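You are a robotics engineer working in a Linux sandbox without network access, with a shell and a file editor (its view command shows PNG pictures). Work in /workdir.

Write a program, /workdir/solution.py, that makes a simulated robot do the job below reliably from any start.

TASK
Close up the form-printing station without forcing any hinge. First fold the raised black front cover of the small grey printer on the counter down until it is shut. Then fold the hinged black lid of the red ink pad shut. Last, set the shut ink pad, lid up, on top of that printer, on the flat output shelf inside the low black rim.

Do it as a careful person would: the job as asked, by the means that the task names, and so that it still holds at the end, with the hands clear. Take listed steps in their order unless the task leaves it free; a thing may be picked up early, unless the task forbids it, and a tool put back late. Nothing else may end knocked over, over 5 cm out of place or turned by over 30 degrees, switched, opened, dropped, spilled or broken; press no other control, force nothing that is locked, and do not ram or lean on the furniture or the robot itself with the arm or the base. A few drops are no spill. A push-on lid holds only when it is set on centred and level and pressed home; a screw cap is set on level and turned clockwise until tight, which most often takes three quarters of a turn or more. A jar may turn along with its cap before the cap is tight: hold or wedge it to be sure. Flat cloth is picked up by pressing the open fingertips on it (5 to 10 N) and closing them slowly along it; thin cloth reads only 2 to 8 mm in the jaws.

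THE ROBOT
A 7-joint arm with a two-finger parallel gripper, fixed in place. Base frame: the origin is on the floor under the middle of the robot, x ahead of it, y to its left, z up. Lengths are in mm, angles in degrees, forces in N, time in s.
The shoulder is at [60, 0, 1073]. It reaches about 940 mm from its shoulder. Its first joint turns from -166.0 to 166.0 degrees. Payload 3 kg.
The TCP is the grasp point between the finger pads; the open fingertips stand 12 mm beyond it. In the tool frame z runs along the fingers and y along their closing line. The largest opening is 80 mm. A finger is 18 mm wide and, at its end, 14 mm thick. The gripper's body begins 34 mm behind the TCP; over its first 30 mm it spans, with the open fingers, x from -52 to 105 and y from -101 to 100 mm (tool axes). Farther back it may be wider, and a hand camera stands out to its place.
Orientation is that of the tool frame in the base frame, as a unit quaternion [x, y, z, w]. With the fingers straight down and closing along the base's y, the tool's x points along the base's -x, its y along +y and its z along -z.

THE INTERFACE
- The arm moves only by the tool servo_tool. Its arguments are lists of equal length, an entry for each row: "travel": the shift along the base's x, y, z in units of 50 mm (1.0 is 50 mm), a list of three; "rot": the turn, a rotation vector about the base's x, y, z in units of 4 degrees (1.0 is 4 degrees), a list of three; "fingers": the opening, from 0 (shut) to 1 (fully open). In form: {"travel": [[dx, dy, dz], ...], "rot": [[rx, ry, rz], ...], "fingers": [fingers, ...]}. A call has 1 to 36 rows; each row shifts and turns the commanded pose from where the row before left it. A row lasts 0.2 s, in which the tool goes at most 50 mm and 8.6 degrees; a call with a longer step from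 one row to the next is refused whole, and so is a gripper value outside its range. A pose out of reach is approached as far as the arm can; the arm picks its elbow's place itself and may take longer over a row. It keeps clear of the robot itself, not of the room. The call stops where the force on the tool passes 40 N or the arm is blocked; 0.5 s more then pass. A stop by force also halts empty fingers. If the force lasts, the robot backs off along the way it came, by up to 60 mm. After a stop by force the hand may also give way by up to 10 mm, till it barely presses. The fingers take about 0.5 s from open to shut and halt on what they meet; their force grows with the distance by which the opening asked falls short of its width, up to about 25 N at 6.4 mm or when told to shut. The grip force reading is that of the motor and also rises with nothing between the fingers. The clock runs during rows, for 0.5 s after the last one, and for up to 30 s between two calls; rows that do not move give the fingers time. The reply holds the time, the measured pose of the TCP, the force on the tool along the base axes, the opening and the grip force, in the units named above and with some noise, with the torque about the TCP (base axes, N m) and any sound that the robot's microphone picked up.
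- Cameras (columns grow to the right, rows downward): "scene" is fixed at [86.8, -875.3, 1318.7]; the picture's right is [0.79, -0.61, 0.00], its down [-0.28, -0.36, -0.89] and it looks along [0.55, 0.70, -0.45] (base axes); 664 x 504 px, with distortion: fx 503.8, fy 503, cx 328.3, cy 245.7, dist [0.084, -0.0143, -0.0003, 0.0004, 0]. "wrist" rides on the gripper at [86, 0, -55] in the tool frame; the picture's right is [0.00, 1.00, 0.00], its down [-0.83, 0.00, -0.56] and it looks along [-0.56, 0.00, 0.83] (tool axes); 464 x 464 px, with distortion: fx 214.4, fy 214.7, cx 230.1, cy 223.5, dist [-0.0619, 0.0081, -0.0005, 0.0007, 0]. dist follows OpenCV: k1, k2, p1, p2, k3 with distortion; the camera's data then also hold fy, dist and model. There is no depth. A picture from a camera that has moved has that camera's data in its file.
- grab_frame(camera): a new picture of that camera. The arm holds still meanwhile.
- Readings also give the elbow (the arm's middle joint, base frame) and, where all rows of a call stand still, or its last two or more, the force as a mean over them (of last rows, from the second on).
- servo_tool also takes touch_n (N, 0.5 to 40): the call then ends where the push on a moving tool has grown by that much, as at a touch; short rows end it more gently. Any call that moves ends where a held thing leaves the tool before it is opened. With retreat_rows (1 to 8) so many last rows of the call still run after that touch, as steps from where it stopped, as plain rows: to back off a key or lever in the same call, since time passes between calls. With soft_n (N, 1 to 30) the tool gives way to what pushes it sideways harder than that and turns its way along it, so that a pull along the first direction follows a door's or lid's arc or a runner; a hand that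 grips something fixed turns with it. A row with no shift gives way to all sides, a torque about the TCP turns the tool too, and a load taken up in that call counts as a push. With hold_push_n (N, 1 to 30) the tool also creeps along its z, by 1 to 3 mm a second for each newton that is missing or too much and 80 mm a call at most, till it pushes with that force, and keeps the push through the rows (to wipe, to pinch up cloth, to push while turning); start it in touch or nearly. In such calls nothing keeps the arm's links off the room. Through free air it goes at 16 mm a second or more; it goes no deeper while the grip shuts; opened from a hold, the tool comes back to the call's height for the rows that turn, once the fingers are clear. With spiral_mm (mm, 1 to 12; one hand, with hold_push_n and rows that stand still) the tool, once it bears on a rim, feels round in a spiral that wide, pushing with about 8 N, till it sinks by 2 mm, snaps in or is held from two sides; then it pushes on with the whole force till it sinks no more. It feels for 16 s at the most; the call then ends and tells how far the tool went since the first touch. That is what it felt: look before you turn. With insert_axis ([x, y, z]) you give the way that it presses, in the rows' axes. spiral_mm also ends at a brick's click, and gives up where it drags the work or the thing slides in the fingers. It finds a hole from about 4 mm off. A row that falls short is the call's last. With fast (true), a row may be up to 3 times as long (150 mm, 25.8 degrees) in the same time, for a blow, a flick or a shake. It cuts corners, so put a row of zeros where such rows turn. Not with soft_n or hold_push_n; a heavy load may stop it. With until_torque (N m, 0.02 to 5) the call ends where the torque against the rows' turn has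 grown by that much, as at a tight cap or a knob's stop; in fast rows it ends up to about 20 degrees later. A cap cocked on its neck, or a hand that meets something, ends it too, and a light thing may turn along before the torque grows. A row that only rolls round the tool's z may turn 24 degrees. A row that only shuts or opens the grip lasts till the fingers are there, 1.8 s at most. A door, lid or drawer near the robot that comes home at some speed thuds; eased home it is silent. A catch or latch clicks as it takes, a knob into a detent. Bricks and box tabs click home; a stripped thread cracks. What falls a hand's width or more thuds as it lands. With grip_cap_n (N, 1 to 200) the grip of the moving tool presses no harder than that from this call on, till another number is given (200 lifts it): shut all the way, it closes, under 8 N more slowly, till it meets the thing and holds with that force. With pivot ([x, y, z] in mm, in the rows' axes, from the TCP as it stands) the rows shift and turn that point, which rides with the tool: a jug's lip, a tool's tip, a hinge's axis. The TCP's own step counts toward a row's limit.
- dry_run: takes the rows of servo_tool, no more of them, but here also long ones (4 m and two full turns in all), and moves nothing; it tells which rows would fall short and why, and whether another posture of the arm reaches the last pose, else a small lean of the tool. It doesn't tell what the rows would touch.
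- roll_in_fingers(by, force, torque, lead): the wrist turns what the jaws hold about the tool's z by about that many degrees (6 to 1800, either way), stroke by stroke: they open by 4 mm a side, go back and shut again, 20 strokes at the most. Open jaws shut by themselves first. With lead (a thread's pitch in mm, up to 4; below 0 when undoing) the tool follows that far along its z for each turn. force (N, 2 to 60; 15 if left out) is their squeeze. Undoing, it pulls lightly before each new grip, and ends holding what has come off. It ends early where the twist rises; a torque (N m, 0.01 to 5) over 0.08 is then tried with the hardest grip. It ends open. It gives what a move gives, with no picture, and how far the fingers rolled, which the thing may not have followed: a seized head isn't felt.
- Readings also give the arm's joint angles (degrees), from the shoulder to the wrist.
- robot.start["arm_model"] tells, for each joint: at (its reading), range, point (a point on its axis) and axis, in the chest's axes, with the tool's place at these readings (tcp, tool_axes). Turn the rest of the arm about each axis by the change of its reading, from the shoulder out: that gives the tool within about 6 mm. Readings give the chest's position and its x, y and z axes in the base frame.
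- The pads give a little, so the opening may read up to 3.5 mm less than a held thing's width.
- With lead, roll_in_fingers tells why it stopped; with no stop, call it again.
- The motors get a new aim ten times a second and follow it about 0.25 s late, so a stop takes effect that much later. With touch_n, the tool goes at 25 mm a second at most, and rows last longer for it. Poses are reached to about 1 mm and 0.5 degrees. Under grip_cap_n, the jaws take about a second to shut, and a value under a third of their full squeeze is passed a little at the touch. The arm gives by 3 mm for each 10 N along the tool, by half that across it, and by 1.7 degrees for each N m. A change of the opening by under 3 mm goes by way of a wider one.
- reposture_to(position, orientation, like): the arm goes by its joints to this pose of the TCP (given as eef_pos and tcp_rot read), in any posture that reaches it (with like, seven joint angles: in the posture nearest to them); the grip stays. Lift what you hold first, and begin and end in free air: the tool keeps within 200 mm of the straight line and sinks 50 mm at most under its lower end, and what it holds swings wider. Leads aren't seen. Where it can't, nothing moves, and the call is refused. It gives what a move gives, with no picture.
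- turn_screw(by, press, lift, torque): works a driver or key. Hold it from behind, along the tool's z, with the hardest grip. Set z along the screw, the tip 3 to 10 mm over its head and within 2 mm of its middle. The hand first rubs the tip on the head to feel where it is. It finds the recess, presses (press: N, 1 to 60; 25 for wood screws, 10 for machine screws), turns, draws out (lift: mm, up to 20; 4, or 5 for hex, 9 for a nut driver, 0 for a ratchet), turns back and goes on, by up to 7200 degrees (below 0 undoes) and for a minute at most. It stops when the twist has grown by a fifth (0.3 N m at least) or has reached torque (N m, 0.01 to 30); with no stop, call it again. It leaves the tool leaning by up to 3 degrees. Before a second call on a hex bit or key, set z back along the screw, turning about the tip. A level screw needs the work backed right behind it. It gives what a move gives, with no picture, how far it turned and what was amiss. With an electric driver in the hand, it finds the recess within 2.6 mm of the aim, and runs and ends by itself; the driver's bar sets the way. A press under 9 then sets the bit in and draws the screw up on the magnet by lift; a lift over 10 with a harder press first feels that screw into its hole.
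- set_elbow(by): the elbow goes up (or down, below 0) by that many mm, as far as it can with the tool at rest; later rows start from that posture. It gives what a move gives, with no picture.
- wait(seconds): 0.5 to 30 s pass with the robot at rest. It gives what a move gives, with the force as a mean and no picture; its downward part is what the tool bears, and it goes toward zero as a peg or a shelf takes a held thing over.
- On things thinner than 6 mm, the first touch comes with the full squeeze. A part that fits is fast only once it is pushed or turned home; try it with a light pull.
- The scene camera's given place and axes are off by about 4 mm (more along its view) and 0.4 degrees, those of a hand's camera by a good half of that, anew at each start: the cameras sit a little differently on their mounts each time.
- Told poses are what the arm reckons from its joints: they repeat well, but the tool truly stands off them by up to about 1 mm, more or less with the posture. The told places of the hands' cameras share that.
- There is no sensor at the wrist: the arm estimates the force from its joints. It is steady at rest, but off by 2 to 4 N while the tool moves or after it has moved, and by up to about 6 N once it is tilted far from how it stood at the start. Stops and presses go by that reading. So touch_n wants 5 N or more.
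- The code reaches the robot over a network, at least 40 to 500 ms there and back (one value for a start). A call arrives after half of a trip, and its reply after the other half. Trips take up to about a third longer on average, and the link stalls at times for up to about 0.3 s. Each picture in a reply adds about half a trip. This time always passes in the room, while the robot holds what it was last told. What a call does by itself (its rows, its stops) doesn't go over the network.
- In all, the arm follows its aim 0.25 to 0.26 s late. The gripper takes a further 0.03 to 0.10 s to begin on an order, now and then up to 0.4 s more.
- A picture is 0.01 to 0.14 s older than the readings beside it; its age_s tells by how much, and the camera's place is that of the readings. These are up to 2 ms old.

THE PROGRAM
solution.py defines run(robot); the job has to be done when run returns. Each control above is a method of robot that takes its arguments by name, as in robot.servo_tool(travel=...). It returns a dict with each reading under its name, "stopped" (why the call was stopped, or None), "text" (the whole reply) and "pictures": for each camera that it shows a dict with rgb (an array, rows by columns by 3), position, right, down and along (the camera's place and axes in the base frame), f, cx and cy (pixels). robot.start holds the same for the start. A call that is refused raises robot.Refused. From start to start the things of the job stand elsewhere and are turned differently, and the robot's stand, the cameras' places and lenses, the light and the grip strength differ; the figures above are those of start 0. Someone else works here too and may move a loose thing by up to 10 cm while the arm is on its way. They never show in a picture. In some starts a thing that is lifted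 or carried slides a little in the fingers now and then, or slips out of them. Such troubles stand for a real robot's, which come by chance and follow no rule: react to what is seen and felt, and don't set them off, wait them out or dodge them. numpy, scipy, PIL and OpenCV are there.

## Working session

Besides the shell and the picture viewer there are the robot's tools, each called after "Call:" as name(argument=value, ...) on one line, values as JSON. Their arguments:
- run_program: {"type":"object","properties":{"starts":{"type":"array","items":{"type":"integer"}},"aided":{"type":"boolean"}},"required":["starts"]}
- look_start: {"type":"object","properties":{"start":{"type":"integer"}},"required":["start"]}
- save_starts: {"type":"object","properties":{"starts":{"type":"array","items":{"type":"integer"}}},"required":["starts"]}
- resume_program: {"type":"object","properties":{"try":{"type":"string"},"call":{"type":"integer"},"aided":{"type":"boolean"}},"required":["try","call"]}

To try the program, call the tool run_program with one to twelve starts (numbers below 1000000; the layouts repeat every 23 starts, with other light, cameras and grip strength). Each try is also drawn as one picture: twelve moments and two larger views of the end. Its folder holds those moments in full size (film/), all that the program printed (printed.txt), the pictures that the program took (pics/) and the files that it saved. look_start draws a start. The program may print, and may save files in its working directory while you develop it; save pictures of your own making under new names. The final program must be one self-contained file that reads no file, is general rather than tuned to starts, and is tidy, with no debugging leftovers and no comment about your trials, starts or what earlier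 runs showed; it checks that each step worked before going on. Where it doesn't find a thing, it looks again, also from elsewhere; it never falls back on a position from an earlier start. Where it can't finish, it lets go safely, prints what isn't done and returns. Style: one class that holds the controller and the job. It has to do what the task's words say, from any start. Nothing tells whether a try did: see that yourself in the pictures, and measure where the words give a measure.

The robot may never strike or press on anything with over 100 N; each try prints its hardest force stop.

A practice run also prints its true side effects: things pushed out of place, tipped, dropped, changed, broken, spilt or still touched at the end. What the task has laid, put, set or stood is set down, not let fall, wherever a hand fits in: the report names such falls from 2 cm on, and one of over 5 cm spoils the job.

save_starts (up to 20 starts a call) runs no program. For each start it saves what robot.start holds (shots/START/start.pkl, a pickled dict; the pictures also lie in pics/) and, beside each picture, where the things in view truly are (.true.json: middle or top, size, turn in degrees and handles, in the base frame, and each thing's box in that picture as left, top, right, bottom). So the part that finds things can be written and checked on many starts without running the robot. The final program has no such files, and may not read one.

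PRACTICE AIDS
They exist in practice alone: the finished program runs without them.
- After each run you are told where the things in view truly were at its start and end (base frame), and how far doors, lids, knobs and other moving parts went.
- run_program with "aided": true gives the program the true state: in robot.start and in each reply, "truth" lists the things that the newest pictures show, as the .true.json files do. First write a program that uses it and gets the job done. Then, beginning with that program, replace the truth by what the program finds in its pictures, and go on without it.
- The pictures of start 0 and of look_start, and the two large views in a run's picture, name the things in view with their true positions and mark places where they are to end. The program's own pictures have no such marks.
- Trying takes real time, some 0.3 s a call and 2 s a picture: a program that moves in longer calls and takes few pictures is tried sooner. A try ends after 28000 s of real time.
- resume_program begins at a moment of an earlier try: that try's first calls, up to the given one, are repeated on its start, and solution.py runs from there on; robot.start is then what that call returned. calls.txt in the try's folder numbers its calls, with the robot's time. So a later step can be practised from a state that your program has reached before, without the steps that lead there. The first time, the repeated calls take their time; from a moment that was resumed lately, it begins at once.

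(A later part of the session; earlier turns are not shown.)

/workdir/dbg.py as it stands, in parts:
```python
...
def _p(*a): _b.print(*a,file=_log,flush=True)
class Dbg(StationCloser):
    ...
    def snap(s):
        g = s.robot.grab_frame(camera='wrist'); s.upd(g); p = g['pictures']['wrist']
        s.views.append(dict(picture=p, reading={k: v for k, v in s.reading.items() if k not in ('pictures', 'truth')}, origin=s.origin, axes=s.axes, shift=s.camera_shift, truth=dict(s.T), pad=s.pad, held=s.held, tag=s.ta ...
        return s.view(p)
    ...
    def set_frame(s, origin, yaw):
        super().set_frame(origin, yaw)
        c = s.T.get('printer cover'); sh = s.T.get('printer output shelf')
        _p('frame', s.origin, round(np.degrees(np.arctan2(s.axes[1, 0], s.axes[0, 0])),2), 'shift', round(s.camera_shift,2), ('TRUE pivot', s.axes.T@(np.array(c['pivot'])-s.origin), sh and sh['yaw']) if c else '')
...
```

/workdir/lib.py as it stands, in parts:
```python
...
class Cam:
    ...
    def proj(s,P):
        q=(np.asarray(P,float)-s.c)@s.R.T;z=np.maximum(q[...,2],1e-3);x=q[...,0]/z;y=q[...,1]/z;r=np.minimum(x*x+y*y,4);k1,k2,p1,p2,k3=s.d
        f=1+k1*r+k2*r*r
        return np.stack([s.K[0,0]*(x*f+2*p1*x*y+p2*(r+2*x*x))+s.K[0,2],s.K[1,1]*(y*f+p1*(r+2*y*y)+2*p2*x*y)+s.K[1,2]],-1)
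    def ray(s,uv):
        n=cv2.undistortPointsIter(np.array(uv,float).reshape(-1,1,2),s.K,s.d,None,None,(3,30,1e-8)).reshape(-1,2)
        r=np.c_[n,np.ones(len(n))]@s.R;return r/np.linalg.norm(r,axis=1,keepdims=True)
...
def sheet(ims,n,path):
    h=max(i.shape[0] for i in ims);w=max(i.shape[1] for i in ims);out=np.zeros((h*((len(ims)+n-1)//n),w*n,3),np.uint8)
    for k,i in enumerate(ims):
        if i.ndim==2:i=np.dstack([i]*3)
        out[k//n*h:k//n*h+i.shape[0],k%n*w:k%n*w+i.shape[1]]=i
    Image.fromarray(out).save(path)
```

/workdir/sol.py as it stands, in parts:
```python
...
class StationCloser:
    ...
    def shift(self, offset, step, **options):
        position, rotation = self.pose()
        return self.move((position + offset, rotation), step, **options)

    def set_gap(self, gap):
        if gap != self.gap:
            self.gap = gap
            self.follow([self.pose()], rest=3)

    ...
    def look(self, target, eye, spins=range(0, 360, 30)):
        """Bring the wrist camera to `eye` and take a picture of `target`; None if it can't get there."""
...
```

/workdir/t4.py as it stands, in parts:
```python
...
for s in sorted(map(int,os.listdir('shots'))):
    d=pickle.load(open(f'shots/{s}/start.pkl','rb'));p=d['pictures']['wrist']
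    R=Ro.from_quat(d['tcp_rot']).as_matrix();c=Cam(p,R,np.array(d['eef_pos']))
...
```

View /workdir/v/a.png

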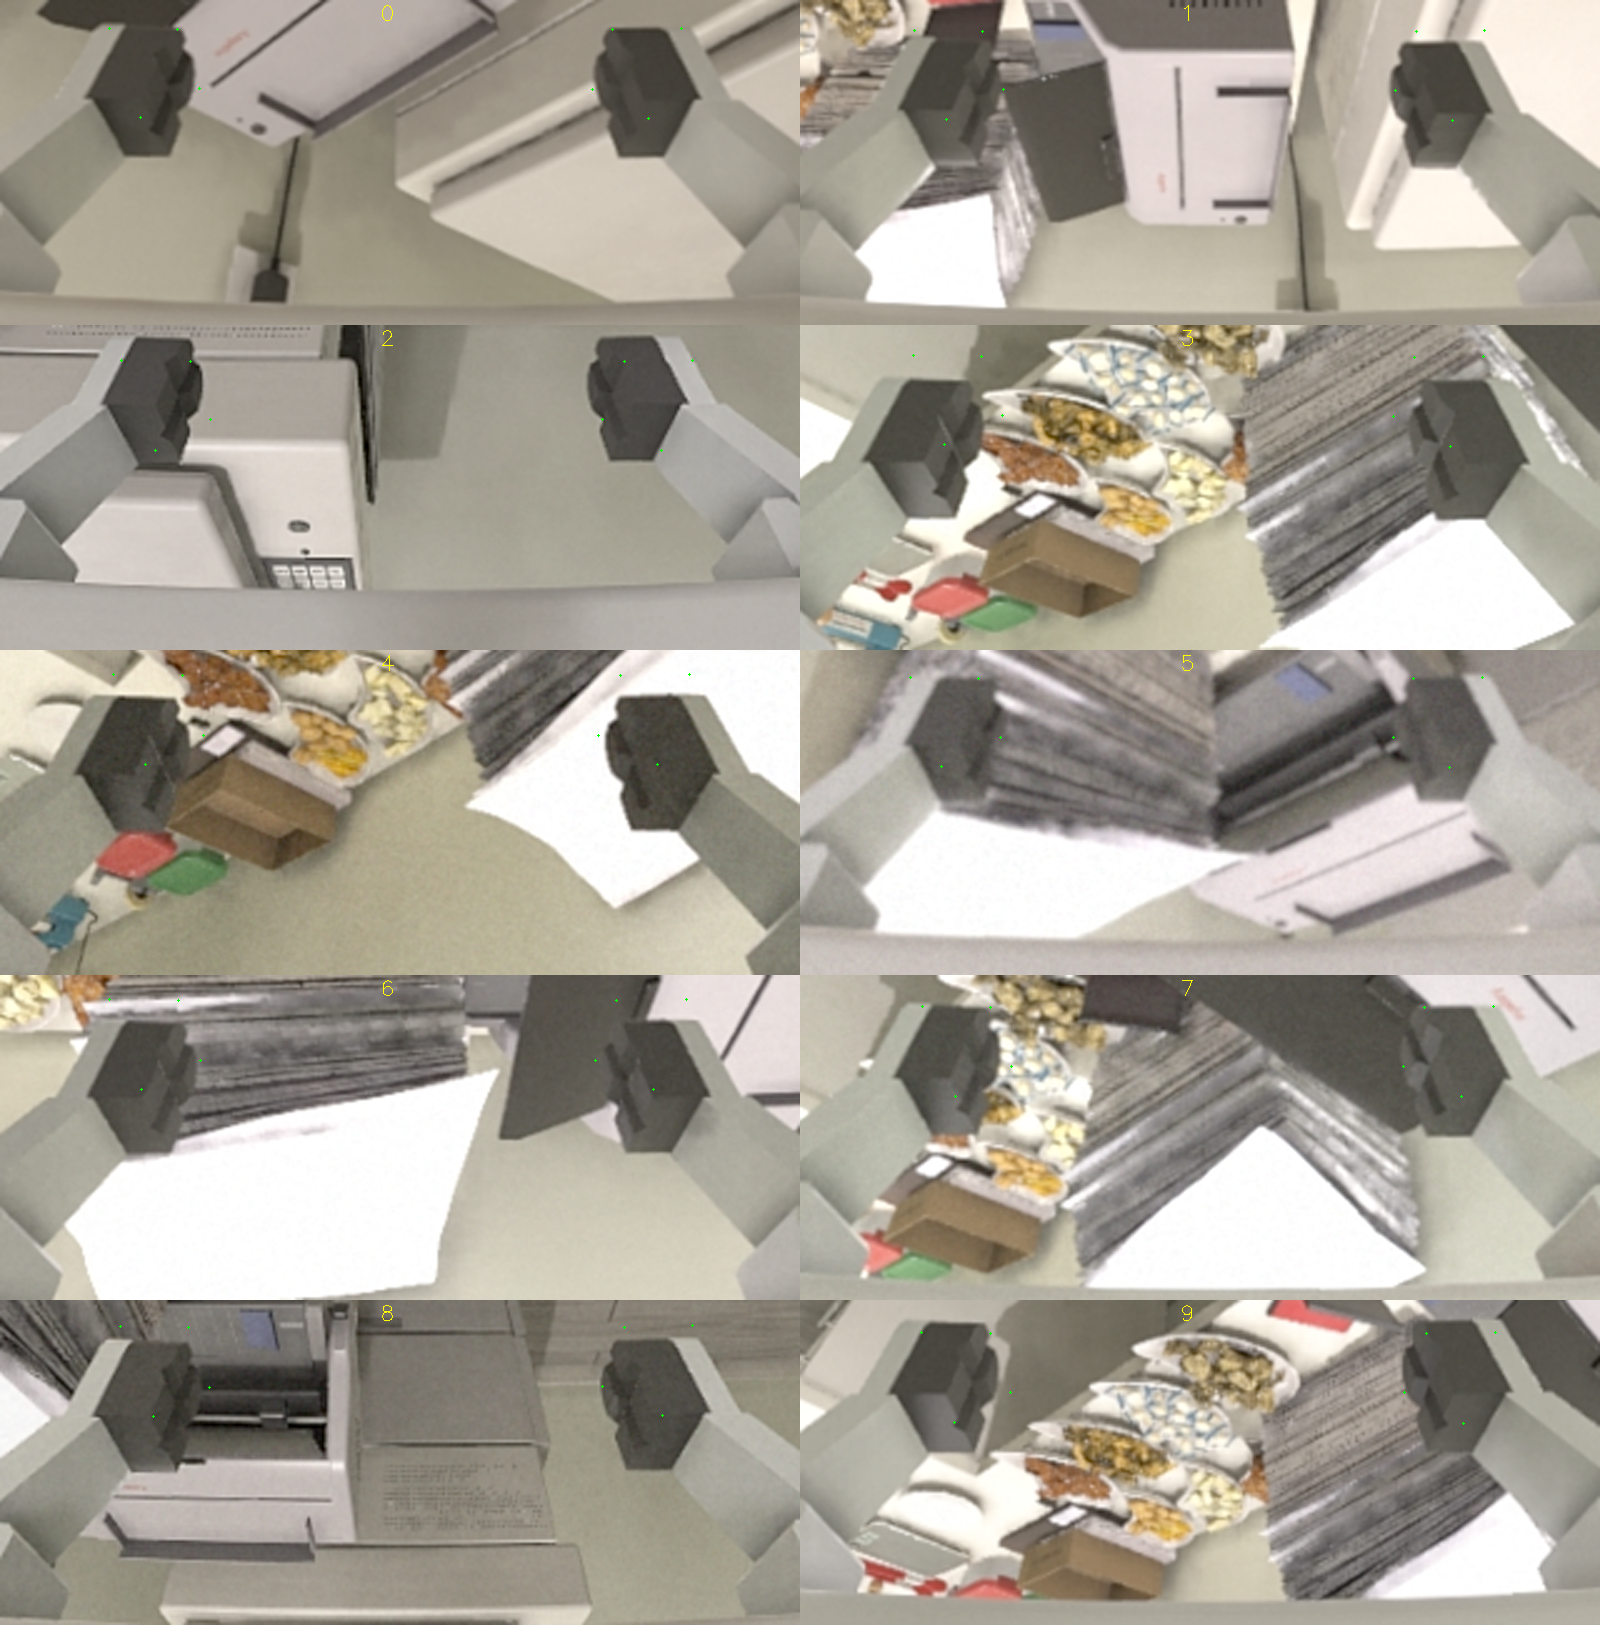

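```bash
cd /workdir && export OMP_NUM_THREADS=1 OPENBLAS_NUM_THREADS=1 && cat > ba.py <<'E'
from lib import *
import sys,itertools,glob
from scipy.spatial.transform import Rotation as Ro
from scipy.optimize import least_squares
np.set_printoptions(precision=2)
def load(run):
    V=pickle.load(open(f'runs/{run}/views.pkl','rb'))
    out=[]
    if isinstance(V,tuple):
        for g,r in V[0]:
            if 'wrist' in g['pictures']: out.append((g['pictures']['wrist'],r))
    elif isinstance(V[0],dict): out=[(v['picture'],v['reading']) for v in V]
    else:
        for g,r in V:
            if 'wrist' in g['pictures']: out.append((g['pictures']['wrist'],r))
    return out
def ba(views):
    sift=cv2.SIFT_create(contrastThreshold=.02);F=[]
    for p,r in views:
        g=cv2.cvtColor(p['rgb'],cv2.COLOR_RGB2GRAY);g2=cv2.resize(g,None,fx=2,fy=2,interpolation=cv2.INTER_CUBIC)
        m=np.full(g2.shape,255,np.uint8);m[2*365:]=0
        if r['finger_gap']<10: m[2*265:,2*150:2*310]=0
        else: m[2*265:,:2*165]=0;m[2*265:,2*295:]=0
        k,d=sift.detectAndCompute(g2,m);uv=(np.array([x.pt for x in k])-.25+.5)/2-.5
        c=Cam(p);F.append((c,c.ray(uv)@c.R.T,d))
    M=[]
    for i,j in itertools.combinations(range(len(F)),2):
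        a,b=F[i][0],F[j][0]
        if np.linalg.norm(a.c-b.c)<10 and np.trace(a.R@b.R.T)>2.99: continue
        mm=[m for m,n in cv2.BFMatcher().knnMatch(F[i][2],F[j][2],k=2) if m.distance<.7*n.distance]
        if len(mm)<6: continue
        M.append((a,b,F[i][1][[m.queryIdx for m in mm]],F[j][1][[m.trainIdx for m in mm]]))
    def res(x):
        D=Ro.from_rotvec(x[3:],degrees=True).as_matrix();o=[]
        for a,b,ra,rb in M:
            ca=a.c+x[:3]@a.R;cb=b.c+x[:3]@b.R;A=ra@D.T@a.R;B=rb@D.T@b.R;t=cb-ca;t/=np.linalg.norm(t)
            o.append(214*np.einsum('ij,ij->i',np.cross(t,A),B)/np.sqrt((np.cross(t,A)**2).sum(1)+(np.cross(t,B)**2).sum(1)))
        return np.concatenate(o)
    x=np.zeros(6)
    for f in(3,1,.4): r=least_squares(res,x,loss='cauchy',f_scale=f);x=r.x
    e=res(x);return x,len(e),np.median(abs(res(np.zeros(6)))),np.median(abs(e)),np.sqrt(np.diag(np.linalg.inv(r.jac.T@r.jac)))*.4
if __name__=='__main__':
    for run in sys.argv[1:]:
        V=load(run);print(run,len(V),*ba(V))
E
python ba.py 004_start0 005_start0 006_start5 007_start0 007_start2 007_start12
```

```text
Traceback (most recent call last):
  File "/workdir/ba.py", line 44, in <module>
    V=load(run);print(run,len(V),*ba(V))
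  File "/workdir/ba.py", line 10, in load
    for g,r in V[0]:
        ^^^
ValueError: too many values to unpack (expected 2)
```

```bash
cd /workdir && export OMP_NUM_THREADS=1 OPENBLAS_NUM_THREADS=1 && python ba.py 006_start5 007_start0 007_start2 007_start12; python - <<'E'
import pickle
V=pickle.load(open('/workdir/runs/004_start0/views.pkl','rb'));print(type(V),len(V),[type(v) for v in V],type(V[0][0]), V[0][0].keys() if isinstance(V[0][0],dict) else len(V[0][0]))
E
```

```text
006_start5 10 [ -3.08  18.94 -35.89   0.4    0.22   0.44] 1414 0.6631830802514664 0.4561183730989318 [0.42 5.82 8.75 0.04 0.09 0.12]
007_start0 8 [-13.82  38.22 -63.26  -0.03  -2.67   6.29] 242 34.84903960309451 32.375222912610916 [1.07 3.56 5.76 0.1  0.22 0.43]
007_start2 26 [ 0.01  0.42 -1.67 -0.66  0.38  0.28] 16949 2.1791531656283993 0.6754172762304889 [0.   0.06 0.22 0.   0.01 0.02]
007_start12 11 [14.5  -4.28 11.52 -1.21 -0.91 -0.82] 1811 5.328662818772133 2.3343645009716 [0.24 0.4  0.74 0.02 0.06 0.12]
<class 'tuple'> 3 [<class 'list'>, <class 'numpy.ndarray'>, <class 'numpy.ndarray'>] <class 'dict'> dict_keys(['stopped', 'text', 'taken', 'truth', 'pictures'])
```

```bash
cd /workdir && export OMP_NUM_THREADS=1 OPENBLAS_NUM_THREADS=1 && python - <<'E'
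s=open('ba.py').read()
s=s.replace("""        for g,r in V[0]:
            if 'wrist' in g['pictures']: out.append((g['pictures']['wrist'],r))
""","""        for e in V[0]:
            g,r=e if isinstance(e,tuple) else (e,dict(finger_gap=80))
            if 'wrist' in g['pictures']: out.append((g['pictures']['wrist'],r))
""")
s=s.replace("if np.linalg.norm(a.c-b.c)<10 and np.trace(a.R@b.R.T)>2.99: continue","if np.linalg.norm(a.c-b.c)<40: continue")
s=s.replace("""        M.append((a,b,F[i][1][[m.queryIdx for m in mm]],F[j][1][[m.trainIdx for m in mm]]))""","""        ra,rb=F[i][1][[m.queryIdx for m in mm]],F[j][1][[m.trainIdx for m in mm]]
        A,B,t=ra@a.R,rb@b.R,b.c-a.c;n=np.cross(A,B);nn=(n*n).sum(1)
        la=(np.cross(t,B)*n).sum(1)/nn;lb=(np.cross(t,A)*n).sum(1)/nn;gap=abs(n@t)/np.sqrt(nn);z=a.c[2]+la*A[:,2]
        ok=(la>80)&(lb>80)&(la<1500)&(gap<12+.01*la)&(z>-100)&(z<1100)&(np.linalg.norm(ra-rb,axis=1)>.03)
        if ok.sum()>=6 and ok.mean()>.4: M.append((a,b,ra[ok],rb[ok]))""")
s=s.replace("        c=Cam(p);F.append","        c=Cam(p)\n        if any(np.linalg.norm(c.c-f[0].c)<8 and np.trace(c.R@f[0].R.T)>2.99 for f in F): continue\n        F.append")
s=s.replace("        return np.concatenate(o)","        return np.concatenate(o+[x[:3]*.03])")
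open('ba.py','w').write(s)
E
python ba.py 004_start0 006_start5 007_start0 007_start2 007_start12
```

```text
004_start0 12 [ 1.66  2.01  1.57  0.06 -0.01  0.06] 910 0.29523095700627555 0.2078225754668358 [0.25 0.29 0.81 0.05 0.03 0.04]
006_start5 10 [ -1.48  13.32 -22.17   0.38   0.15   0.32] 470 0.3221928527794363 0.19246060620686087 [ 0.74 16.72 24.18  0.07  0.1   0.12]Traceback (most recent call last):
  File "/workdir/ba.py", line 51, in <module>
    V=load(run);print(run,len(V),*ba(V))
                                  ~~^^^
  File "/workdir/ba.py", line 48, in ba
    e=res(x);return x,len(e),np.median(abs(res(np.zeros(6)))),np.median(abs(e)),np.sqrt(np.diag(np.linalg.inv(r.jac.T@r.jac)))*.4
                                                                                                ~~~~~~~~~~~~~^^^^^^^^^^^^^^^
    ainv = _umath_linalg.inv(a, signature=signature)
    raise LinAlgError("Singular matrix")
numpy.linalg.LinAlgError: Singular matrix
```

```bash
cd /workdir && cat > exp.py <<'E'

def run(robot):
    j = Dbg(robot)
    T = j.T
    try:
        for st in robot.start.get('truth') or []: pass
        c = T['printer cover']['pivot']
        j.set_frame(np.array([c[0], c[1], 0.]), T['printer output shelf']['yaw'])
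        j.cover_angle = 80
        j.snap()
        tg = np.array([222., -40, 830])
        for k, (eye, spin) in enumerate([([222,-150,1060],270),([222,-170,1040],200),([130,-200,1080],140),([220,-60,1200],90),([330,-200,1060],90),([340,-120,1130],20),([240,-280,1000],330),([220,-300,1000],270),([120,-180,1150],270),([-20,-200,1180],270)]):
            if k == 7: j.set_gap(0)
            v = j.look(tg if k < 9 else np.array([-20,-70,931.]), np.array(eye, float), [spin, spin+20, spin-20])
            _p('view', k, v is not None)
    finally:
        _pk.dump(j.views, open('views.pkl', 'wb'))
E
cat sol.py dbg.py exp.py > solution.py
```

```text
(no output)
```

Call:
run_program(starts=[0,2,3,6,12], aided=true)

```text
start 0: the program ran to its end; ended at 35 s after 19 calls; force stops 0; side effects: none; picture: runs/008_start0/film.png
truly, at the start (base frame, mm): printer cover middle [652.0, -411.0, 937.0], turned to 80.0 degrees (shut 0.0, open 135.0); ink pad lid middle [479.0, -521.0, 802.0], turned to 105.1 degrees (shut 0.0, open 178.0); ink pad middle [480.0, -469.0, 766.0], turned 179.0 degrees; printer output shelf top [785.0, -276.0, 931.0], turned -135.0 degrees; printer power switch middle [510.0, -319.0, 789.0], turned to -12.0 degrees (shut -12.0, open 12.0); paper guide middle [578.0, -376.0, 813.0], slid to 0.0 (shut 0.0, open 34.0)
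truly, at the end (base frame, mm): printer cover middle [652.0, -411.0, 937.0], turned to 80.0 degrees (shut 0.0, open 135.0); ink pad lid middle [479.0, -521.0, 802.0], turned to 105.1 degrees (shut 0.0, open 178.0); ink pad middle [480.0, -469.0, 766.0], turned 179.0 degrees; printer output shelf top [785.0, -276.0, 931.0], turned -135.0 degrees; printer power switch middle [510.0, -319.0, 789.0], turned to -12.0 degrees (shut -12.0, open 12.0); paper guide middle [578.0, -376.0, 813.0], slid to 0.0 (shut 0.0, open 34.0); fish skin crisp middle [357.0, -527.0, 798.0], turned 162.0 degrees; fish skin crisp middle [390.0, -538.0, 797.0], turned 160.0 degrees; fish skin crisp middle [371.0, -538.0, 790.0], turned 153.0 degrees; fish skin crisp middle [335.0, -521.0, 781.0], turned 174.0 degrees; fish skin crisp middle [369.0, -560.0, 802.0], turned 143.0 degrees; fish skin crisp middle [345.0, -544.0, 789.0], turned 143.0 degrees; fish skin crisp middle [397.0, -561.0, 792.0], turned 166.0 degrees; fish skin crisp middle [315.0, -540.0, 793.0], turned 117.0 degrees; fish skin crisp middle [343.0, -561.0, 797.0], turned 167.0 degrees; fish skin crisp middle [331.0, -527.0, 774.0], turned 146.0 degrees
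truly, parts that move: printer cover turns from 0 (shut) to 135 (open) degrees: 80 at the start, 80 to 80 on the way, 80 at the end; ink pad lid turns from 0 (shut) to 178 (open) degrees: 105.1 at the start, 105.1 to 105.1 on the way, 105.1 at the end; printer power switch turns from -12 (shut) to 12 (open) degrees: -12 at the start, -12 to -12 on the way, -12 at the end; paper guide slides from 0 (shut) to 34 (open) mm: 0 at the start, 0 to 0 on the way, 0 at the end

start 2: the program ran to its end; ended at 46 s after 21 calls; force stops 0; side effects: none; picture: runs/008_start2/film.png
truly, at the start (base frame, mm): printer cover middle [320.0, -802.0, 937.0], turned to 80.0 degrees (shut 0.0, open 135.0); ink pad lid middle [125.0, -733.0, 802.0], turned to 105.1 degrees (shut 0.0, open 178.0); ink pad middle [173.0, -713.0, 766.0], turned 113.0 degrees; printer output shelf top [510.0, -800.0, 931.0], turned -180.0 degrees; copy key middle [770.0, -360.0, 986.0], slid to -0.0 (shut 0.0, open 2.0)
truly, at the end (base frame, mm): printer cover middle [320.0, -802.0, 937.0], turned to 80.0 degrees (shut 0.0, open 135.0); ink pad lid middle [125.0, -733.0, 802.0], turned to 105.1 degrees (shut 0.0, open 178.0); ink pad middle [173.0, -713.0, 766.0], turned 113.0 degrees; printer output shelf top [510.0, -800.0, 931.0], turned -180.0 degrees; form printer middle [411.0, -813.0, 857.0], turned -180.0 degrees; paper guide middle [292.0, -724.0, 813.0], slid to 0.0 (shut 0.0, open 34.0); printer power switch middle [285.0, -636.0, 789.0], turned to -12.0 degrees (shut -12.0, open 12.0); print key middle [530.0, -980.0, 932.0], slid to -0.0 (shut 0.0, open 2.0); wad of forms middle [87.0, -919.0, 1014.0], turned -180.0 degrees; top sheet of the pile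 middle [86.0, -927.0, 1030.0], its own corners [[221.0, -815.0, 1005.0], [-40.0, -807.0, 1056.0], [-48.0, -1038.0, 1058.0], [216.0, -1047.0, 1027.0]], 100% lying open; form printer plug middle [615.0, -1044.0, 1060.0], turned 180.0 degrees; wad of forms middle [87.0, -936.0, 999.0], turned -180.0 degrees; wad of forms middle [89.0, -932.0, 986.0], turned -180.0 degrees; wad of forms middle [96.0, -922.0, 944.0], turned 180.0 degrees; wad of forms middle [92.0, -925.0, 970.0], turned 180.0 degrees; wad of forms middle [96.0, -922.0, 922.0], turned 180.0 degrees
truly, parts that move: printer cover turns from 0 (shut) to 135 (open) degrees: 80 at the start, 80 to 80 on the way, 80 at the end; ink pad lid turns from 0 (shut) to 178 (open) degrees: 105.1 at the start, 105.1 to 105.1 on the way, 105.1 at the end; copy key slides from 0 (shut) to 2 (open) mm: -0 at the start, -0 to -0 on the way, -0 at the end; paper guide slides from 0 (shut) to 34 (open) mm: 0 at the start, 0 to 0 on the way, 0 at the end; printer power switch turns from -12 (shut) to 12 (open) degrees: -12 at the start, -12 to -12 on the way, -12 at the end; print key slides from 0 (shut) to 2 (open) mm: -0 at the start, -0 to -0 on the way, -0 at the end

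start 3: the program ran to its end; ended at 58 s after 25 calls; force stops 0; side effects: none; picture: runs/008_start3/film.png
truly, at the start (base frame, mm): printer cover middle [340.0, 722.0, 937.0], turned to 80.0 degrees (shut 0.0, open 135.0); ink pad lid middle [357.0, 505.0, 802.0], turned to 105.1 degrees (shut 0.0, open 178.0); ink pad middle [400.0, 533.0, 766.0], turned 123.0 degrees; printer output shelf top [205.0, 856.0, 931.0], turned -45.0 degrees; printer power switch middle [248.0, 581.0, 789.0], turned to -12.0 degrees (shut -12.0, open 12.0)
truly, at the end (base frame, mm): printer cover middle [340.0, 722.0, 937.0], turned to 80.0 degrees (shut 0.0, open 135.0); ink pad lid middle [357.0, 505.0, 802.0], turned to 105.1 degrees (shut 0.0, open 178.0); ink pad middle [400.0, 533.0, 766.0], turned 123.0 degrees; printer output shelf top [205.0, 856.0, 931.0], turned -45.0 degrees; paper guide middle [305.0, 648.0, 813.0], slid to 0.0 (shut 0.0, open 34.0); form printer middle [284.0, 795.0, 857.0], turned -45.0 degrees; printer power switch middle [248.0, 581.0, 789.0], turned to -12.0 degrees (shut -12.0, open 12.0); wad of forms middle [588.0, 641.0, 1014.0], turned -45.0 degrees; top sheet of the pile middle [594.0, 646.0, 1030.0], its own corners [[419.0, 662.0, 1005.0], [598.0, 472.0, 1056.0], [768.0, 630.0, 1058.0], [588.0, 823.0, 1027.0]], 100% lying open; print key middle [318.0, 997.0, 932.0], slid to -0.0 (shut 0.0, open 2.0); wad of forms middle [601.0, 653.0, 999.0], turned -45.0 degrees; wad of forms middle [596.0, 651.0, 986.0], turned -45.0 degrees; wad of forms middle [584.0, 650.0, 944.0], turned -45.0 degrees; wad of forms middle [588.0, 649.0, 970.0], turned -45.0 degrees; wad of forms middle [584.0, 650.0, 922.0],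 turned -45.0 degrees; form printer plug middle [303.0, 1103.0, 1060.0], turned -45.0 degrees
truly, parts that move: printer cover turns from 0 (shut) to 135 (open) degrees: 80 at the start, 80 to 80 on the way, 80 at the end; ink pad lid turns from 0 (shut) to 178 (open) degrees: 105.1 at the start, 105.1 to 105.1 on the way, 105.1 at the end; printer power switch turns from -12 (shut) to 12 (open) degrees: -12 at the start, -12 to -12 on the way, -12 at the end; paper guide slides from 0 (shut) to 34 (open) mm: 0 at the start, 0 to 0 on the way, 0 at the end; print key slides from 0 (shut) to 2 (open) mm: -0 at the start, -0 to -0 on the way, -0 at the end

start 6: the program ran to its end; ended at 53 s after 21 calls; force stops 0; side effects: none; picture: runs/008_start6/film.png
truly, at the start (base frame, mm): printer cover middle [752.0, 270.0, 937.0], turned to 80.0 degrees (shut 0.0, open 135.0); ink pad lid middle [625.0, 19.0, 802.0], turned to 105.1 degrees (shut 0.0, open 178.0); ink pad middle [628.0, 71.0, 766.0], turned 177.0 degrees; printer output shelf top [750.0, 460.0, 931.0], turned -90.0 degrees; printer power switch middle [586.0, 235.0, 789.0], turned to -12.0 degrees (shut -12.0, open 12.0); paper guide middle [674.0, 242.0, 813.0], slid to 0.0 (shut 0.0, open 34.0); top sheet of the pile middle [877.0, 36.0, 1030.0], its own corners [[765.0, 171.0, 1005.0], [757.0, -90.0, 1056.0], [988.0, -98.0, 1058.0], [997.0, 166.0, 1027.0]], 100% lying open; wad of forms middle [869.0, 37.0, 1014.0], turned -90.0 degrees; fish skin crisp middle [625.0, -20.0, 798.0], turned -153.0 degrees; fish skin crisp middle [656.0, -4.0, 797.0], turned -155.0 degrees; fish skin crisp middle [643.0, -19.0, 790.0], turned -162.0 degrees; fish skin crisp middle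 [656.0, -35.0, 802.0], turned -172.0 degrees; wad of forms middle [886.0, 37.0, 999.0], turned -90.0 degrees; fish skin crisp middle [605.0, -31.0, 781.0], turned -141.0 degrees; fish skin crisp middle [628.0, -41.0, 789.0], turned -172.0 degrees; wad of forms middle [882.0, 39.0, 986.0], turned -90.0 degrees
truly, at the end (base frame, mm): printer cover middle [752.0, 270.0, 937.0], turned to 80.0 degrees (shut 0.0, open 135.0); ink pad lid middle [625.0, 19.0, 802.0], turned to 105.1 degrees (shut 0.0, open 178.0); ink pad middle [628.0, 71.0, 766.0], turned 177.0 degrees; printer output shelf top [750.0, 460.0, 931.0], turned -90.0 degrees; printer power switch middle [586.0, 235.0, 789.0], turned to -12.0 degrees (shut -12.0, open 12.0); paper guide middle [674.0, 242.0, 813.0], slid to 0.0 (shut 0.0, open 34.0); fish skin crisp middle [625.0, -20.0, 798.0], turned -153.0 degrees; fish skin crisp middle [656.0, -4.0, 797.0], turned -155.0 degrees; fish skin crisp middle [643.0, -19.0, 790.0], turned -162.0 degrees; fish skin crisp middle [605.0, -31.0, 781.0], turned -141.0 degrees; fish skin crisp middle [656.0, -35.0, 802.0], turned -172.0 degrees; fish skin crisp middle [628.0, -41.0, 789.0], turned -172.0 degrees; fish skin crisp middle [677.0, -16.0, 792.0], turned -149.0 degrees; fish skin crisp middle [605.0, -59.0, 793.0], turned 162.0 degrees; fish skin crisp middle [639.0, -54.0, 797.0], turned -148.0 degrees; fish skin crisp middle [607.0, -39.0, 774.0], turned -169.0 degrees
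truly, parts that move: printer cover turns from 0 (shut) to 135 (open) degrees: 80 at the start, 80 to 80 on the way, 80 at the end; ink pad lid turns from 0 (shut) to 178 (open) degrees: 105.1 at the start, 105.1 to 105.1 on the way, 105.1 at the end; printer power switch turns from -12 (shut) to 12 (open) degrees: -12 at the start, -12 to -12 on the way, -12 at the end; paper guide slides from 0 (shut) to 34 (open) mm: 0 at the start, 0 to 0 on the way, 0 at the end

start 12: the program ran to its end; ended at 30 s after 15 calls; force stops 0; side effects: none; picture: runs/008_start12/film.png
truly, at the start (base frame, mm): printer cover middle [752.0, 270.0, 937.0], turned to 80.0 degrees (shut 0.0, open 135.0); ink pad lid middle [708.0, 104.0, 802.0], turned to 105.1 degrees (shut 0.0, open 178.0); ink pad middle [656.0, 103.0, 766.0], turned -89.0 degrees; printer output shelf top [750.0, 460.0, 931.0], turned -90.0 degrees
truly, at the end (base frame, mm): printer cover middle [752.0, 270.0, 937.0], turned to 80.0 degrees (shut 0.0, open 135.0); ink pad lid middle [708.0, 104.0, 802.0], turned to 105.1 degrees (shut 0.0, open 178.0); ink pad middle [656.0, 103.0, 766.0], turned -89.0 degrees; printer output shelf top [750.0, 460.0, 931.0], turned -90.0 degrees; printer power switch middle [586.0, 235.0, 789.0], turned to -12.0 degrees (shut -12.0, open 12.0); paper guide middle [674.0, 242.0, 813.0], slid to 0.0 (shut 0.0, open 34.0); fish skin crisp middle [625.0, -20.0, 798.0], turned -153.0 degrees; fish skin crisp middle [656.0, -5.0, 797.0], turned -155.0 degrees; fish skin crisp middle [643.0, -19.0, 790.0], turned -162.0 degrees; fish skin crisp middle [605.0, -31.0, 781.0], turned -141.0 degrees; fish skin crisp middle [656.0, -35.0, 802.0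], turned -172.0 degrees; fish skin crisp middle [628.0, -41.0, 789.0], turned -172.0 degrees; fish skin crisp middle [677.0, -16.0, 792.0], turned -149.0 degrees; fish skin crisp middle [605.0, -59.0, 793.0], turned 162.0 degrees; fish skin crisp middle [639.0, -54.0, 797.0], turned -148.0 degrees; fish skin crisp middle [607.0, -39.0, 774.0], turned -169.0 degrees
truly, parts that move: printer cover turns from 0 (shut) to 135 (open) degrees: 80 at the start, 80 to 80 on the way, 80 at the end; ink pad lid turns from 0 (shut) to 178 (open) degrees: 105.1 at the start, 105.1 to 105.1 on the way, 105.1 at the end; paper guide slides from 0 (shut) to 34 (open) mm: 0 at the start, 0 to 0 on the way, 0 at the end; printer power switch turns from -12 (shut) to 12 (open) degrees: -12 at the start, -12 to -12 on the way, -12 at the end
```

```bash
cd /workdir && export OMP_NUM_THREADS=1 OPENBLAS_NUM_THREADS=1 && python ba.py 008_start0 008_start2 008_start3 008_start6 008_start12 007_start2 007_start12
```

```text
008_start0 9 [ 1.78  1.42  1.    0.08 -0.02 -0.07] 484 0.701819789867936 0.2441452283710061 [0.31 0.32 0.63 0.04 0.05 0.06]
008_start2 10 [ 1.54  3.53 -3.91 -0.3   0.17  0.08] 564 1.9223553104326485 0.1683495597650458 [0.31 0.33 0.74 0.03 0.04 0.05]
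008_start3 11 [ 0.99 -2.32  7.18 -0.27 -0.04  0.04] 763 0.6519583326802761 0.24287084711732718 [0.27 0.31 0.72 0.03 0.03 0.04]
008_start6 9 [ 1.34 -0.85  1.06  0.08 -0.09  0.19] 357 0.5845718471368202 0.2531578085564952 [0.29 0.33 0.66 0.04 0.04 0.09]
008_start12 7 [ 0.76  2.91  1.15 -0.43  0.07  0.05] 173 1.7443054362520958 0.34880654624920854 [0.42 0.59 0.89 0.08 0.05 0.1 ]
007_start2 26 [ 1.14  2.88 -3.06 -0.32  0.2   0.14] 1699 0.9019032621160455 0.2067259330253561 [0.1  0.22 0.49 0.02 0.02 0.03]Traceback (most recent call last):
  File "/workdir/ba.py", line 51, in <module>
    V=load(run);print(run,len(V),*ba(V))
                                  ~~^^^
  File "/workdir/ba.py", line 48, in ba
    e=res(x);return x,len(e),np.median(abs(res(np.zeros(6)))),np.median(abs(e)),np.sqrt(np.diag(np.linalg.inv(r.jac.T@r.jac)))*.4
                                                                                                ~~~~~~~~~~~~~^^^^^^^^^^^^^^^
    ainv = _umath_linalg.inv(a, signature=signature)
    raise LinAlgError("Singular matrix")
numpy.linalg.LinAlgError: Singular matrix
```

```bash
cd /workdir && export OMP_NUM_THREADS=1 OPENBLAS_NUM_THREADS=1 && cat > t5.py <<'E'
from ba import *
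ims=[]
for s in (0,2,3):
  V=load(f'008_start{s}')
  for k,box in((1,(85,270)),(1,(275,270)),(-1,(180,270))):
    p,r=V[k];sc=5;x0,y0=box
    im=cv2.resize(p['rgb'][y0:y0+100,x0:x0+100],None,fx=sc,fy=sc,interpolation=cv2.INTER_CUBIC);im=(255*(im/255.)**.7).astype(np.uint8)
    for x in range((x0//10+1)*10,x0+100,10): im[:6,int((x-x0+.5)*sc)]=(255,0,0);cv2.putText(im,str(x),(int((x-x0)*sc)-10,18),0,.35,(255,0,0))
    for y in range(y0+10,y0+100,10): im[int((y-y0+.5)*sc),:6]=(255,0,0);cv2.putText(im,str(y),(8,int((y-y0)*sc)+5),0,.35,(255,0,0))
    ims.append(im)
sheet(ims,3,'v/a.png')
E
python t5.py
```

```text
(no output)
```

View /workdir/v/a.png

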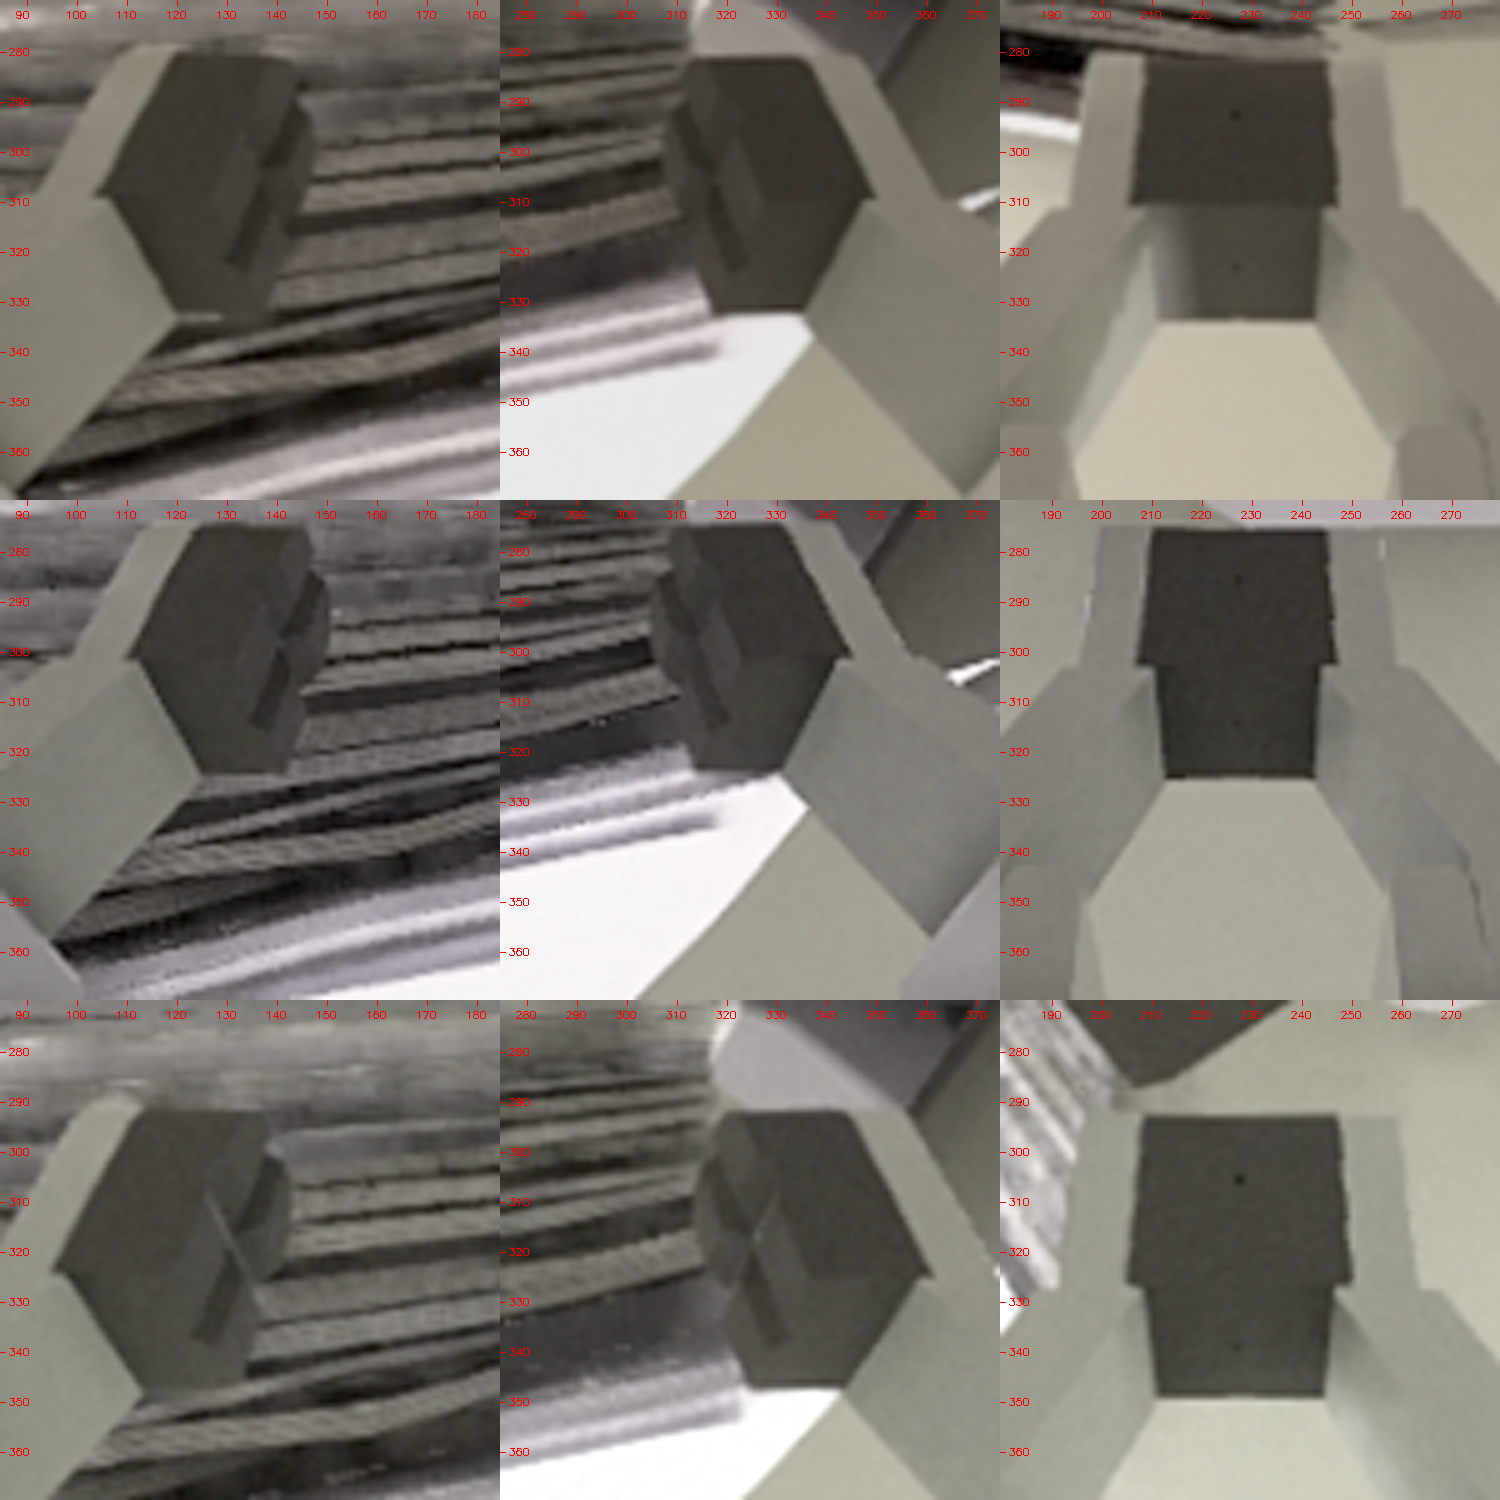

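```bash
cd /workdir && export OMP_NUM_THREADS=1 OPENBLAS_NUM_THREADS=1 && cat > t6.py <<'E'
from ba import *
import sol,types,os
from scipy.optimize import minimize
from scipy.ndimage import map_coordinates
BA={}
if os.path.exists('ba.pkl'):BA=pickle.load(open('ba.pkl','rb'))
else:
    for s in(0,2,3,6,12): BA[s]=ba(load(f'008_start{s}')+(load('007_start2')[::2] if s==2 else [])+(load('004_start0') if s==0 else []))[0]
    pickle.dump(BA,open('ba.pkl','wb'))
def edges(m,gap):
    t=np.linspace(.12,.88,12)[:,None];P=[];N=[]
    for sd in(-1,1):
        a=np.array([m[0],gap/2+m[1],m[3]+18]);b=np.array([m[0],gap/2+m[1],m[3]]);c=np.array([m[0],gap/2+m[2],m[3]]);d=np.array([m[0]-17,gap/2+m[2],m[3]])
        P+=[(a+t*(b-a))*[1,sd,1],(c+t*(d-c))*[1,sd,1]];N+=[np.tile([sd,0],(24,1))]
    return np.concatenate(P),np.concatenate(N)
def cam(p,r,x=np.zeros(6)):
    R=Ro.from_quat(r['tcp_rot']).as_matrix();c=Cam(p,R,np.array(r['eef_pos']));c.c=c.c+x[:3]@c.R;c.R=Ro.from_rotvec(x[3:],degrees=True).as_matrix().T@c.R
    c.L=np.log(cv2.GaussianBlur(p['rgb'][...,1].astype(np.float32),(0,0),.6)+40);return c
def score(c,P,N,reach,shift=np.zeros(3)):
    uv=c.proj(P-shift[...,None,:]);f=lambda q:map_coordinates(c.L,[q[...,1],q[...,0]],order=1,mode='nearest')
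    return np.tanh((f(uv+reach*N)-f(uv-reach*N))/.5).mean(-1)
def est(c,m):
    P,N=edges(m,80);g=np.array(list(itertools.product(np.linspace(-1,1,9),repeat=3)));b=np.zeros(3)
    for span in(10,4,1.6,.6,.2):
        T=b+span*g;v=score(c,P,N,max(1.3,span*.5),T);b=T[v.argmax()]
    return b,v.max()
if __name__=='__main__':
  m=np.array([8.8,8.7,7.7,-6.5])
  C={s:[cam(p,r,BA[s]) for p,r in load(f'008_start{s}') if r['finger_gap']>70] for s in BA}
  for it in range(2):
    E=np.array([np.median([est(c,m)[0] for c in C[s]],0) for s in BA]);print(m,E,E.mean(0),E.std(0),sep='\n')
    m=m-E.mean(0)[[0,1,1,2]]*[1,0,0,1]
  for s in BA: print(s,BA[s],np.std([est(c,m)[0] for c in C[s]],0),[round(est(c,m)[1],2) for c in C[s]])
  E=[]
  for s in range(26):
    d=pickle.load(open(f'shots/{s}/start.pkl','rb'));c=cam(d['pictures']['wrist'],d);b,v=est(c,m);E.append(b+c.c);print(s,b,b+c.c,round(v,2))
  print(np.mean(E,0),np.std(E,0))
E
python t6.py
```

```text
[ 8.8  8.7  7.7 -6.5]
[[-0.57 -0.3  -1.02]
 [-1.1   0.   -1.15]
 [-0.93 -0.05 -1.73]
 [-0.3  -0.62 -1.12]
 [-0.42 -0.43 -3.02]]
[-0.66 -0.28 -1.61]
[0.3  0.23 0.75]
[ 9.46  8.7   7.7  -4.89]
[[ 0.07 -0.3   0.6 ]
 [-0.4   0.    0.45]
 [-0.88 -0.05 -0.05]
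 [ 0.35 -0.62  0.47]
 [ 0.23 -0.43 -1.4 ]]
[-0.12 -0.28  0.01]
[0.45 0.23 0.74]
0 [ 1.55  1.97  0.48  0.1  -0.01 -0.01] [0.77 0.73 0.37] [np.float32(0.78), np.float32(0.73), np.float32(0.71), np.float32(0.72), np.float32(0.76), np.float32(0.83), np.float32(0.77), np.float32(0.73)]
2 [ 1.18  3.33 -4.28 -0.32  0.2   0.14] [0.92 0.87 0.25] [np.float32(0.81), np.float32(0.77), np.float32(0.75), np.float32(0.76), np.float32(0.82), np.float32(0.82), np.float32(0.8)]
3 [ 0.99 -2.32  7.18 -0.27 -0.04  0.04] [0.85 0.86 0.21] [np.float32(0.77), np.float32(0.75), np.float32(0.72), np.float32(0.75), np.float32(0.8), np.float32(0.84), np.float32(0.79), np.float32(0.78)]
6 [ 1.34 -0.85  1.06  0.08 -0.09  0.19] [0.58 0.72 0.22] [np.float32(0.76), np.float32(0.75), np.float32(0.75), np.float32(0.76), np.float32(0.81), np.float32(0.84), np.float32(0.8), np.float32(0.78)]
12 [ 0.76  2.91  1.15 -0.43  0.07  0.05] [0.56 0.23 0.28] [np.float32(0.75), np.float32(0.73), np.float32(0.74), np.float32(0.79), np.float32(0.79), np.float32(0.77)]
0 [-1.65  0.3  -0.6 ] [ 83.85   1.47 -54.  ] 0.78
1 [ 2.1   0.8  -1.05] [ 88.4    1.03 -54.25] 0.72
2 [-2.    2.45 -5.65] [ 84.9    1.44 -58.35] 0.82
3 [-3.75  0.3   6.8 ] [ 82.55   1.19 -46.5 ] 0.76
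4 [-1.15  0.85  4.15] [ 83.55   0.85 -49.05] 0.74
5 [ 0.9 -0.8 -2.7] [ 86.39   0.13 -56.17] 0.74
6 [ 1.25 -0.05  2.3 ] [ 85.75   0.45 -50.9 ] 0.76
7 [-1.95  1.2  -0.2 ] [ 84.35   0.1  -53.4 ] 0.79
8 [0.45 1.1  1.3 ] [ 85.75  -0.17 -52.1 ] 0.81
9 [-3.85  1.55 -1.  ] [ 82.25   0.42 -53.7 ] 0.76
10 [-0.9  -0.5   0.15] [ 85.9   -1.12 -53.25] 0.77
11 [ 0.95  0.8  -0.9 ] [ 85.86   1.61 -54.13] 0.75
12 [-2.65  0.7  -2.2 ] [ 82.55   0.53 -54.9 ] 0.74
13 [-3.95 -2.4   0.45] [ 81.96  -1.8  -52.98] 0.75
14 [-0.6  -1.15 -1.55] [ 84.6   -0.25 -54.95] 0.78
15 [ 1.25 -0.2  -0.75] [ 86.55  -1.44 -54.12] 0.79
16 [-0.8  -0.65  0.85] [ 86.1   -1.32 -52.45] 0.73
17 [ 1.55  0.65 -0.6 ] [ 86.65   1.28 -54.  ] 0.82
18 [-1.05  3.35  1.5 ] [ 84.75   1.85 -51.6 ] 0.76
19 [ 0.95  0.9  -4.55] [ 87.14   1.9  -58.02] 0.78
20 [-3.35  1.55  3.35] [ 82.25   0.05 -49.95] 0.67
21 [-1.5   0.95  0.5 ] [ 83.6    1.75 -52.9 ] 0.77
22 [ 1.65 -0.4  -5.8 ] [ 85.95   0.2  -59.  ] 0.78
23 [ 2.65 -2.1  -2.1 ] [ 87.46  -1.43 -55.53] 0.73
24 [ 0.6   1.15 -0.35] [ 86.31  -0.15 -53.38] 0.71
25 [ 2.05 -1.7  -1.3 ] [ 87.95  -0.3  -54.7 ] 0.79
[ 85.13   0.32 -53.63] [1.82 1.08 2.69]
```

```bash
cd /workdir && export OMP_NUM_THREADS=1 OPENBLAS_NUM_THREADS=1 && cat > t7.py <<'E'
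from t6 import *
def edges(m,gap=80):
    t=np.linspace(.12,.88,12)[:,None];P=[];N=[]
    for sd in(-1,1):
        a=np.array([m[0],gap/2+m[1],m[5]+18]);b=np.array([m[0],gap/2+m[2],m[5]]);c=np.array([m[0],gap/2+m[3],m[5]]);d=np.array([m[0]-17,gap/2+m[4],m[5]])
        P+=[(a+t*(b-a))*[1,sd,1],(c+t*(d-c))*[1,sd,1]];N+=[np.tile([sd,0],(24,1))]
    return np.concatenate(P),np.concatenate(N)
def est(c,m):
    P,N=edges(m);g=np.array(list(itertools.product(np.linspace(-1,1,9),repeat=3)));b=np.zeros(3)
    for span in(10,5,2.5,1.2,.6,.3):
        T=b+span*g;v=score(c,P,N,max(1.,span*.5),T);b=T[v.argmax()]
    return b,v.max()
def offs(c,P,N):
    uv=c.proj(P);d=np.arange(-4,4.01,.25);q=uv[:,None]+d[:,None]*N[:,None]
    L=np.exp(map_coordinates(c.L,[q[...,1],q[...,0]],order=3));G=np.gradient(L,axis=1).clip(0)**3
    return (G*d).sum(1)/G.sum(1)
m=np.array([9.4,8.7,8.7,7.7,7.7,-4.9])
C={s:[cam(p,r,BA[s]) for p,r in load(f'008_start{s}') if r['finger_gap']>70] for s in BA}
for it in range(3):
    O=[];E=[]
    for s in BA:
        e=np.array([est(c,m)[0] for c in C[s]]);E.append(np.median(e,0));P,N=edges(m)
        O+=[offs(c,P-b,N) for c,b in zip(C[s],e)]
        if it==2:print(s,E[-1],e.std(0))
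    O=np.median(O,0).reshape(2,2,12);E=np.array(E)
    if it!=1:print(m,O,E.mean(0),sep='\n')
    t=np.linspace(.12,.88,12);o=O.mean(0)
    for k in(0,1):
        sl,ic=np.polyfit(t,o[k],1);m[1+2*k]+=ic*.43;m[2+2*k]+=(ic+sl)*.43
    m[0]-=E.mean(0)[0];m[5]-=E.mean(0)[2]
print(m)
E=[]
for s in list(range(26))+[46,47]:
    d=pickle.load(open(f'shots/{s}/start.pkl','rb'));c=cam(d['pictures']['wrist'],d);b,v=est(c,m);E.append([*(b+c.c),v])
print(np.mean(E,0),np.std(E,0),np.min(E,0),np.max(E,0))
E
python t7.py
```

```text
[ 9.4  8.7  8.7  7.7  7.7 -4.9]
[[[ 0.23 -0.11  0.27  0.3   0.3   0.36  0.46  0.52  0.54  0.53  0.53  0.57]
  [ 0.08  0.06  0.09  0.17  0.07  0.14  0.17  0.09  0.06  0.1   0.07  0.04]]

 [[  nan -0.26  0.37  0.32  0.37  0.31  0.33  0.48  0.51  0.48  0.45  0.46]
  [ 0.44  0.2   0.2   0.2   0.22  0.19  0.19  0.2   0.15  0.12  0.12  0.16]]]
[-0.19 -0.28 -0.02]
0 [-19.6 -19.6 -19.6] [0. 0. 0.]
2 [-19.6 -19.6 -19.6] [0. 0. 0.]
3 [-19.6 -19.6 -19.6] [0. 0. 0.]
6 [-19.6 -19.6 -19.6] [0. 0. 0.]
12 [-19.6 -19.6 -19.6] [0. 0. 0.]
[29.19   nan   nan   nan   nan 14.72]
[[[nan nan nan nan nan nan nan nan nan nan nan nan]
  [nan nan nan nan nan nan nan nan nan nan nan nan]]

 [[nan nan nan nan nan nan nan nan nan nan nan nan]
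  [nan nan nan nan nan nan nan nan nan nan nan nan]]]
[-19.6 -19.6 -19.6]
[48.79   nan   nan   nan   nan 34.32]
[ 66.05 -19.56 -72.86    nan] [0.7  0.95 0.23  nan] [ 64.7 -21.1 -73.3   nan] [ 67.3 -18.2 -72.3   nan]/workdir/t7.py:16: RuntimeWarning: invalid value encountered in divide
  return (G*d).sum(1)/G.sum(1)
```

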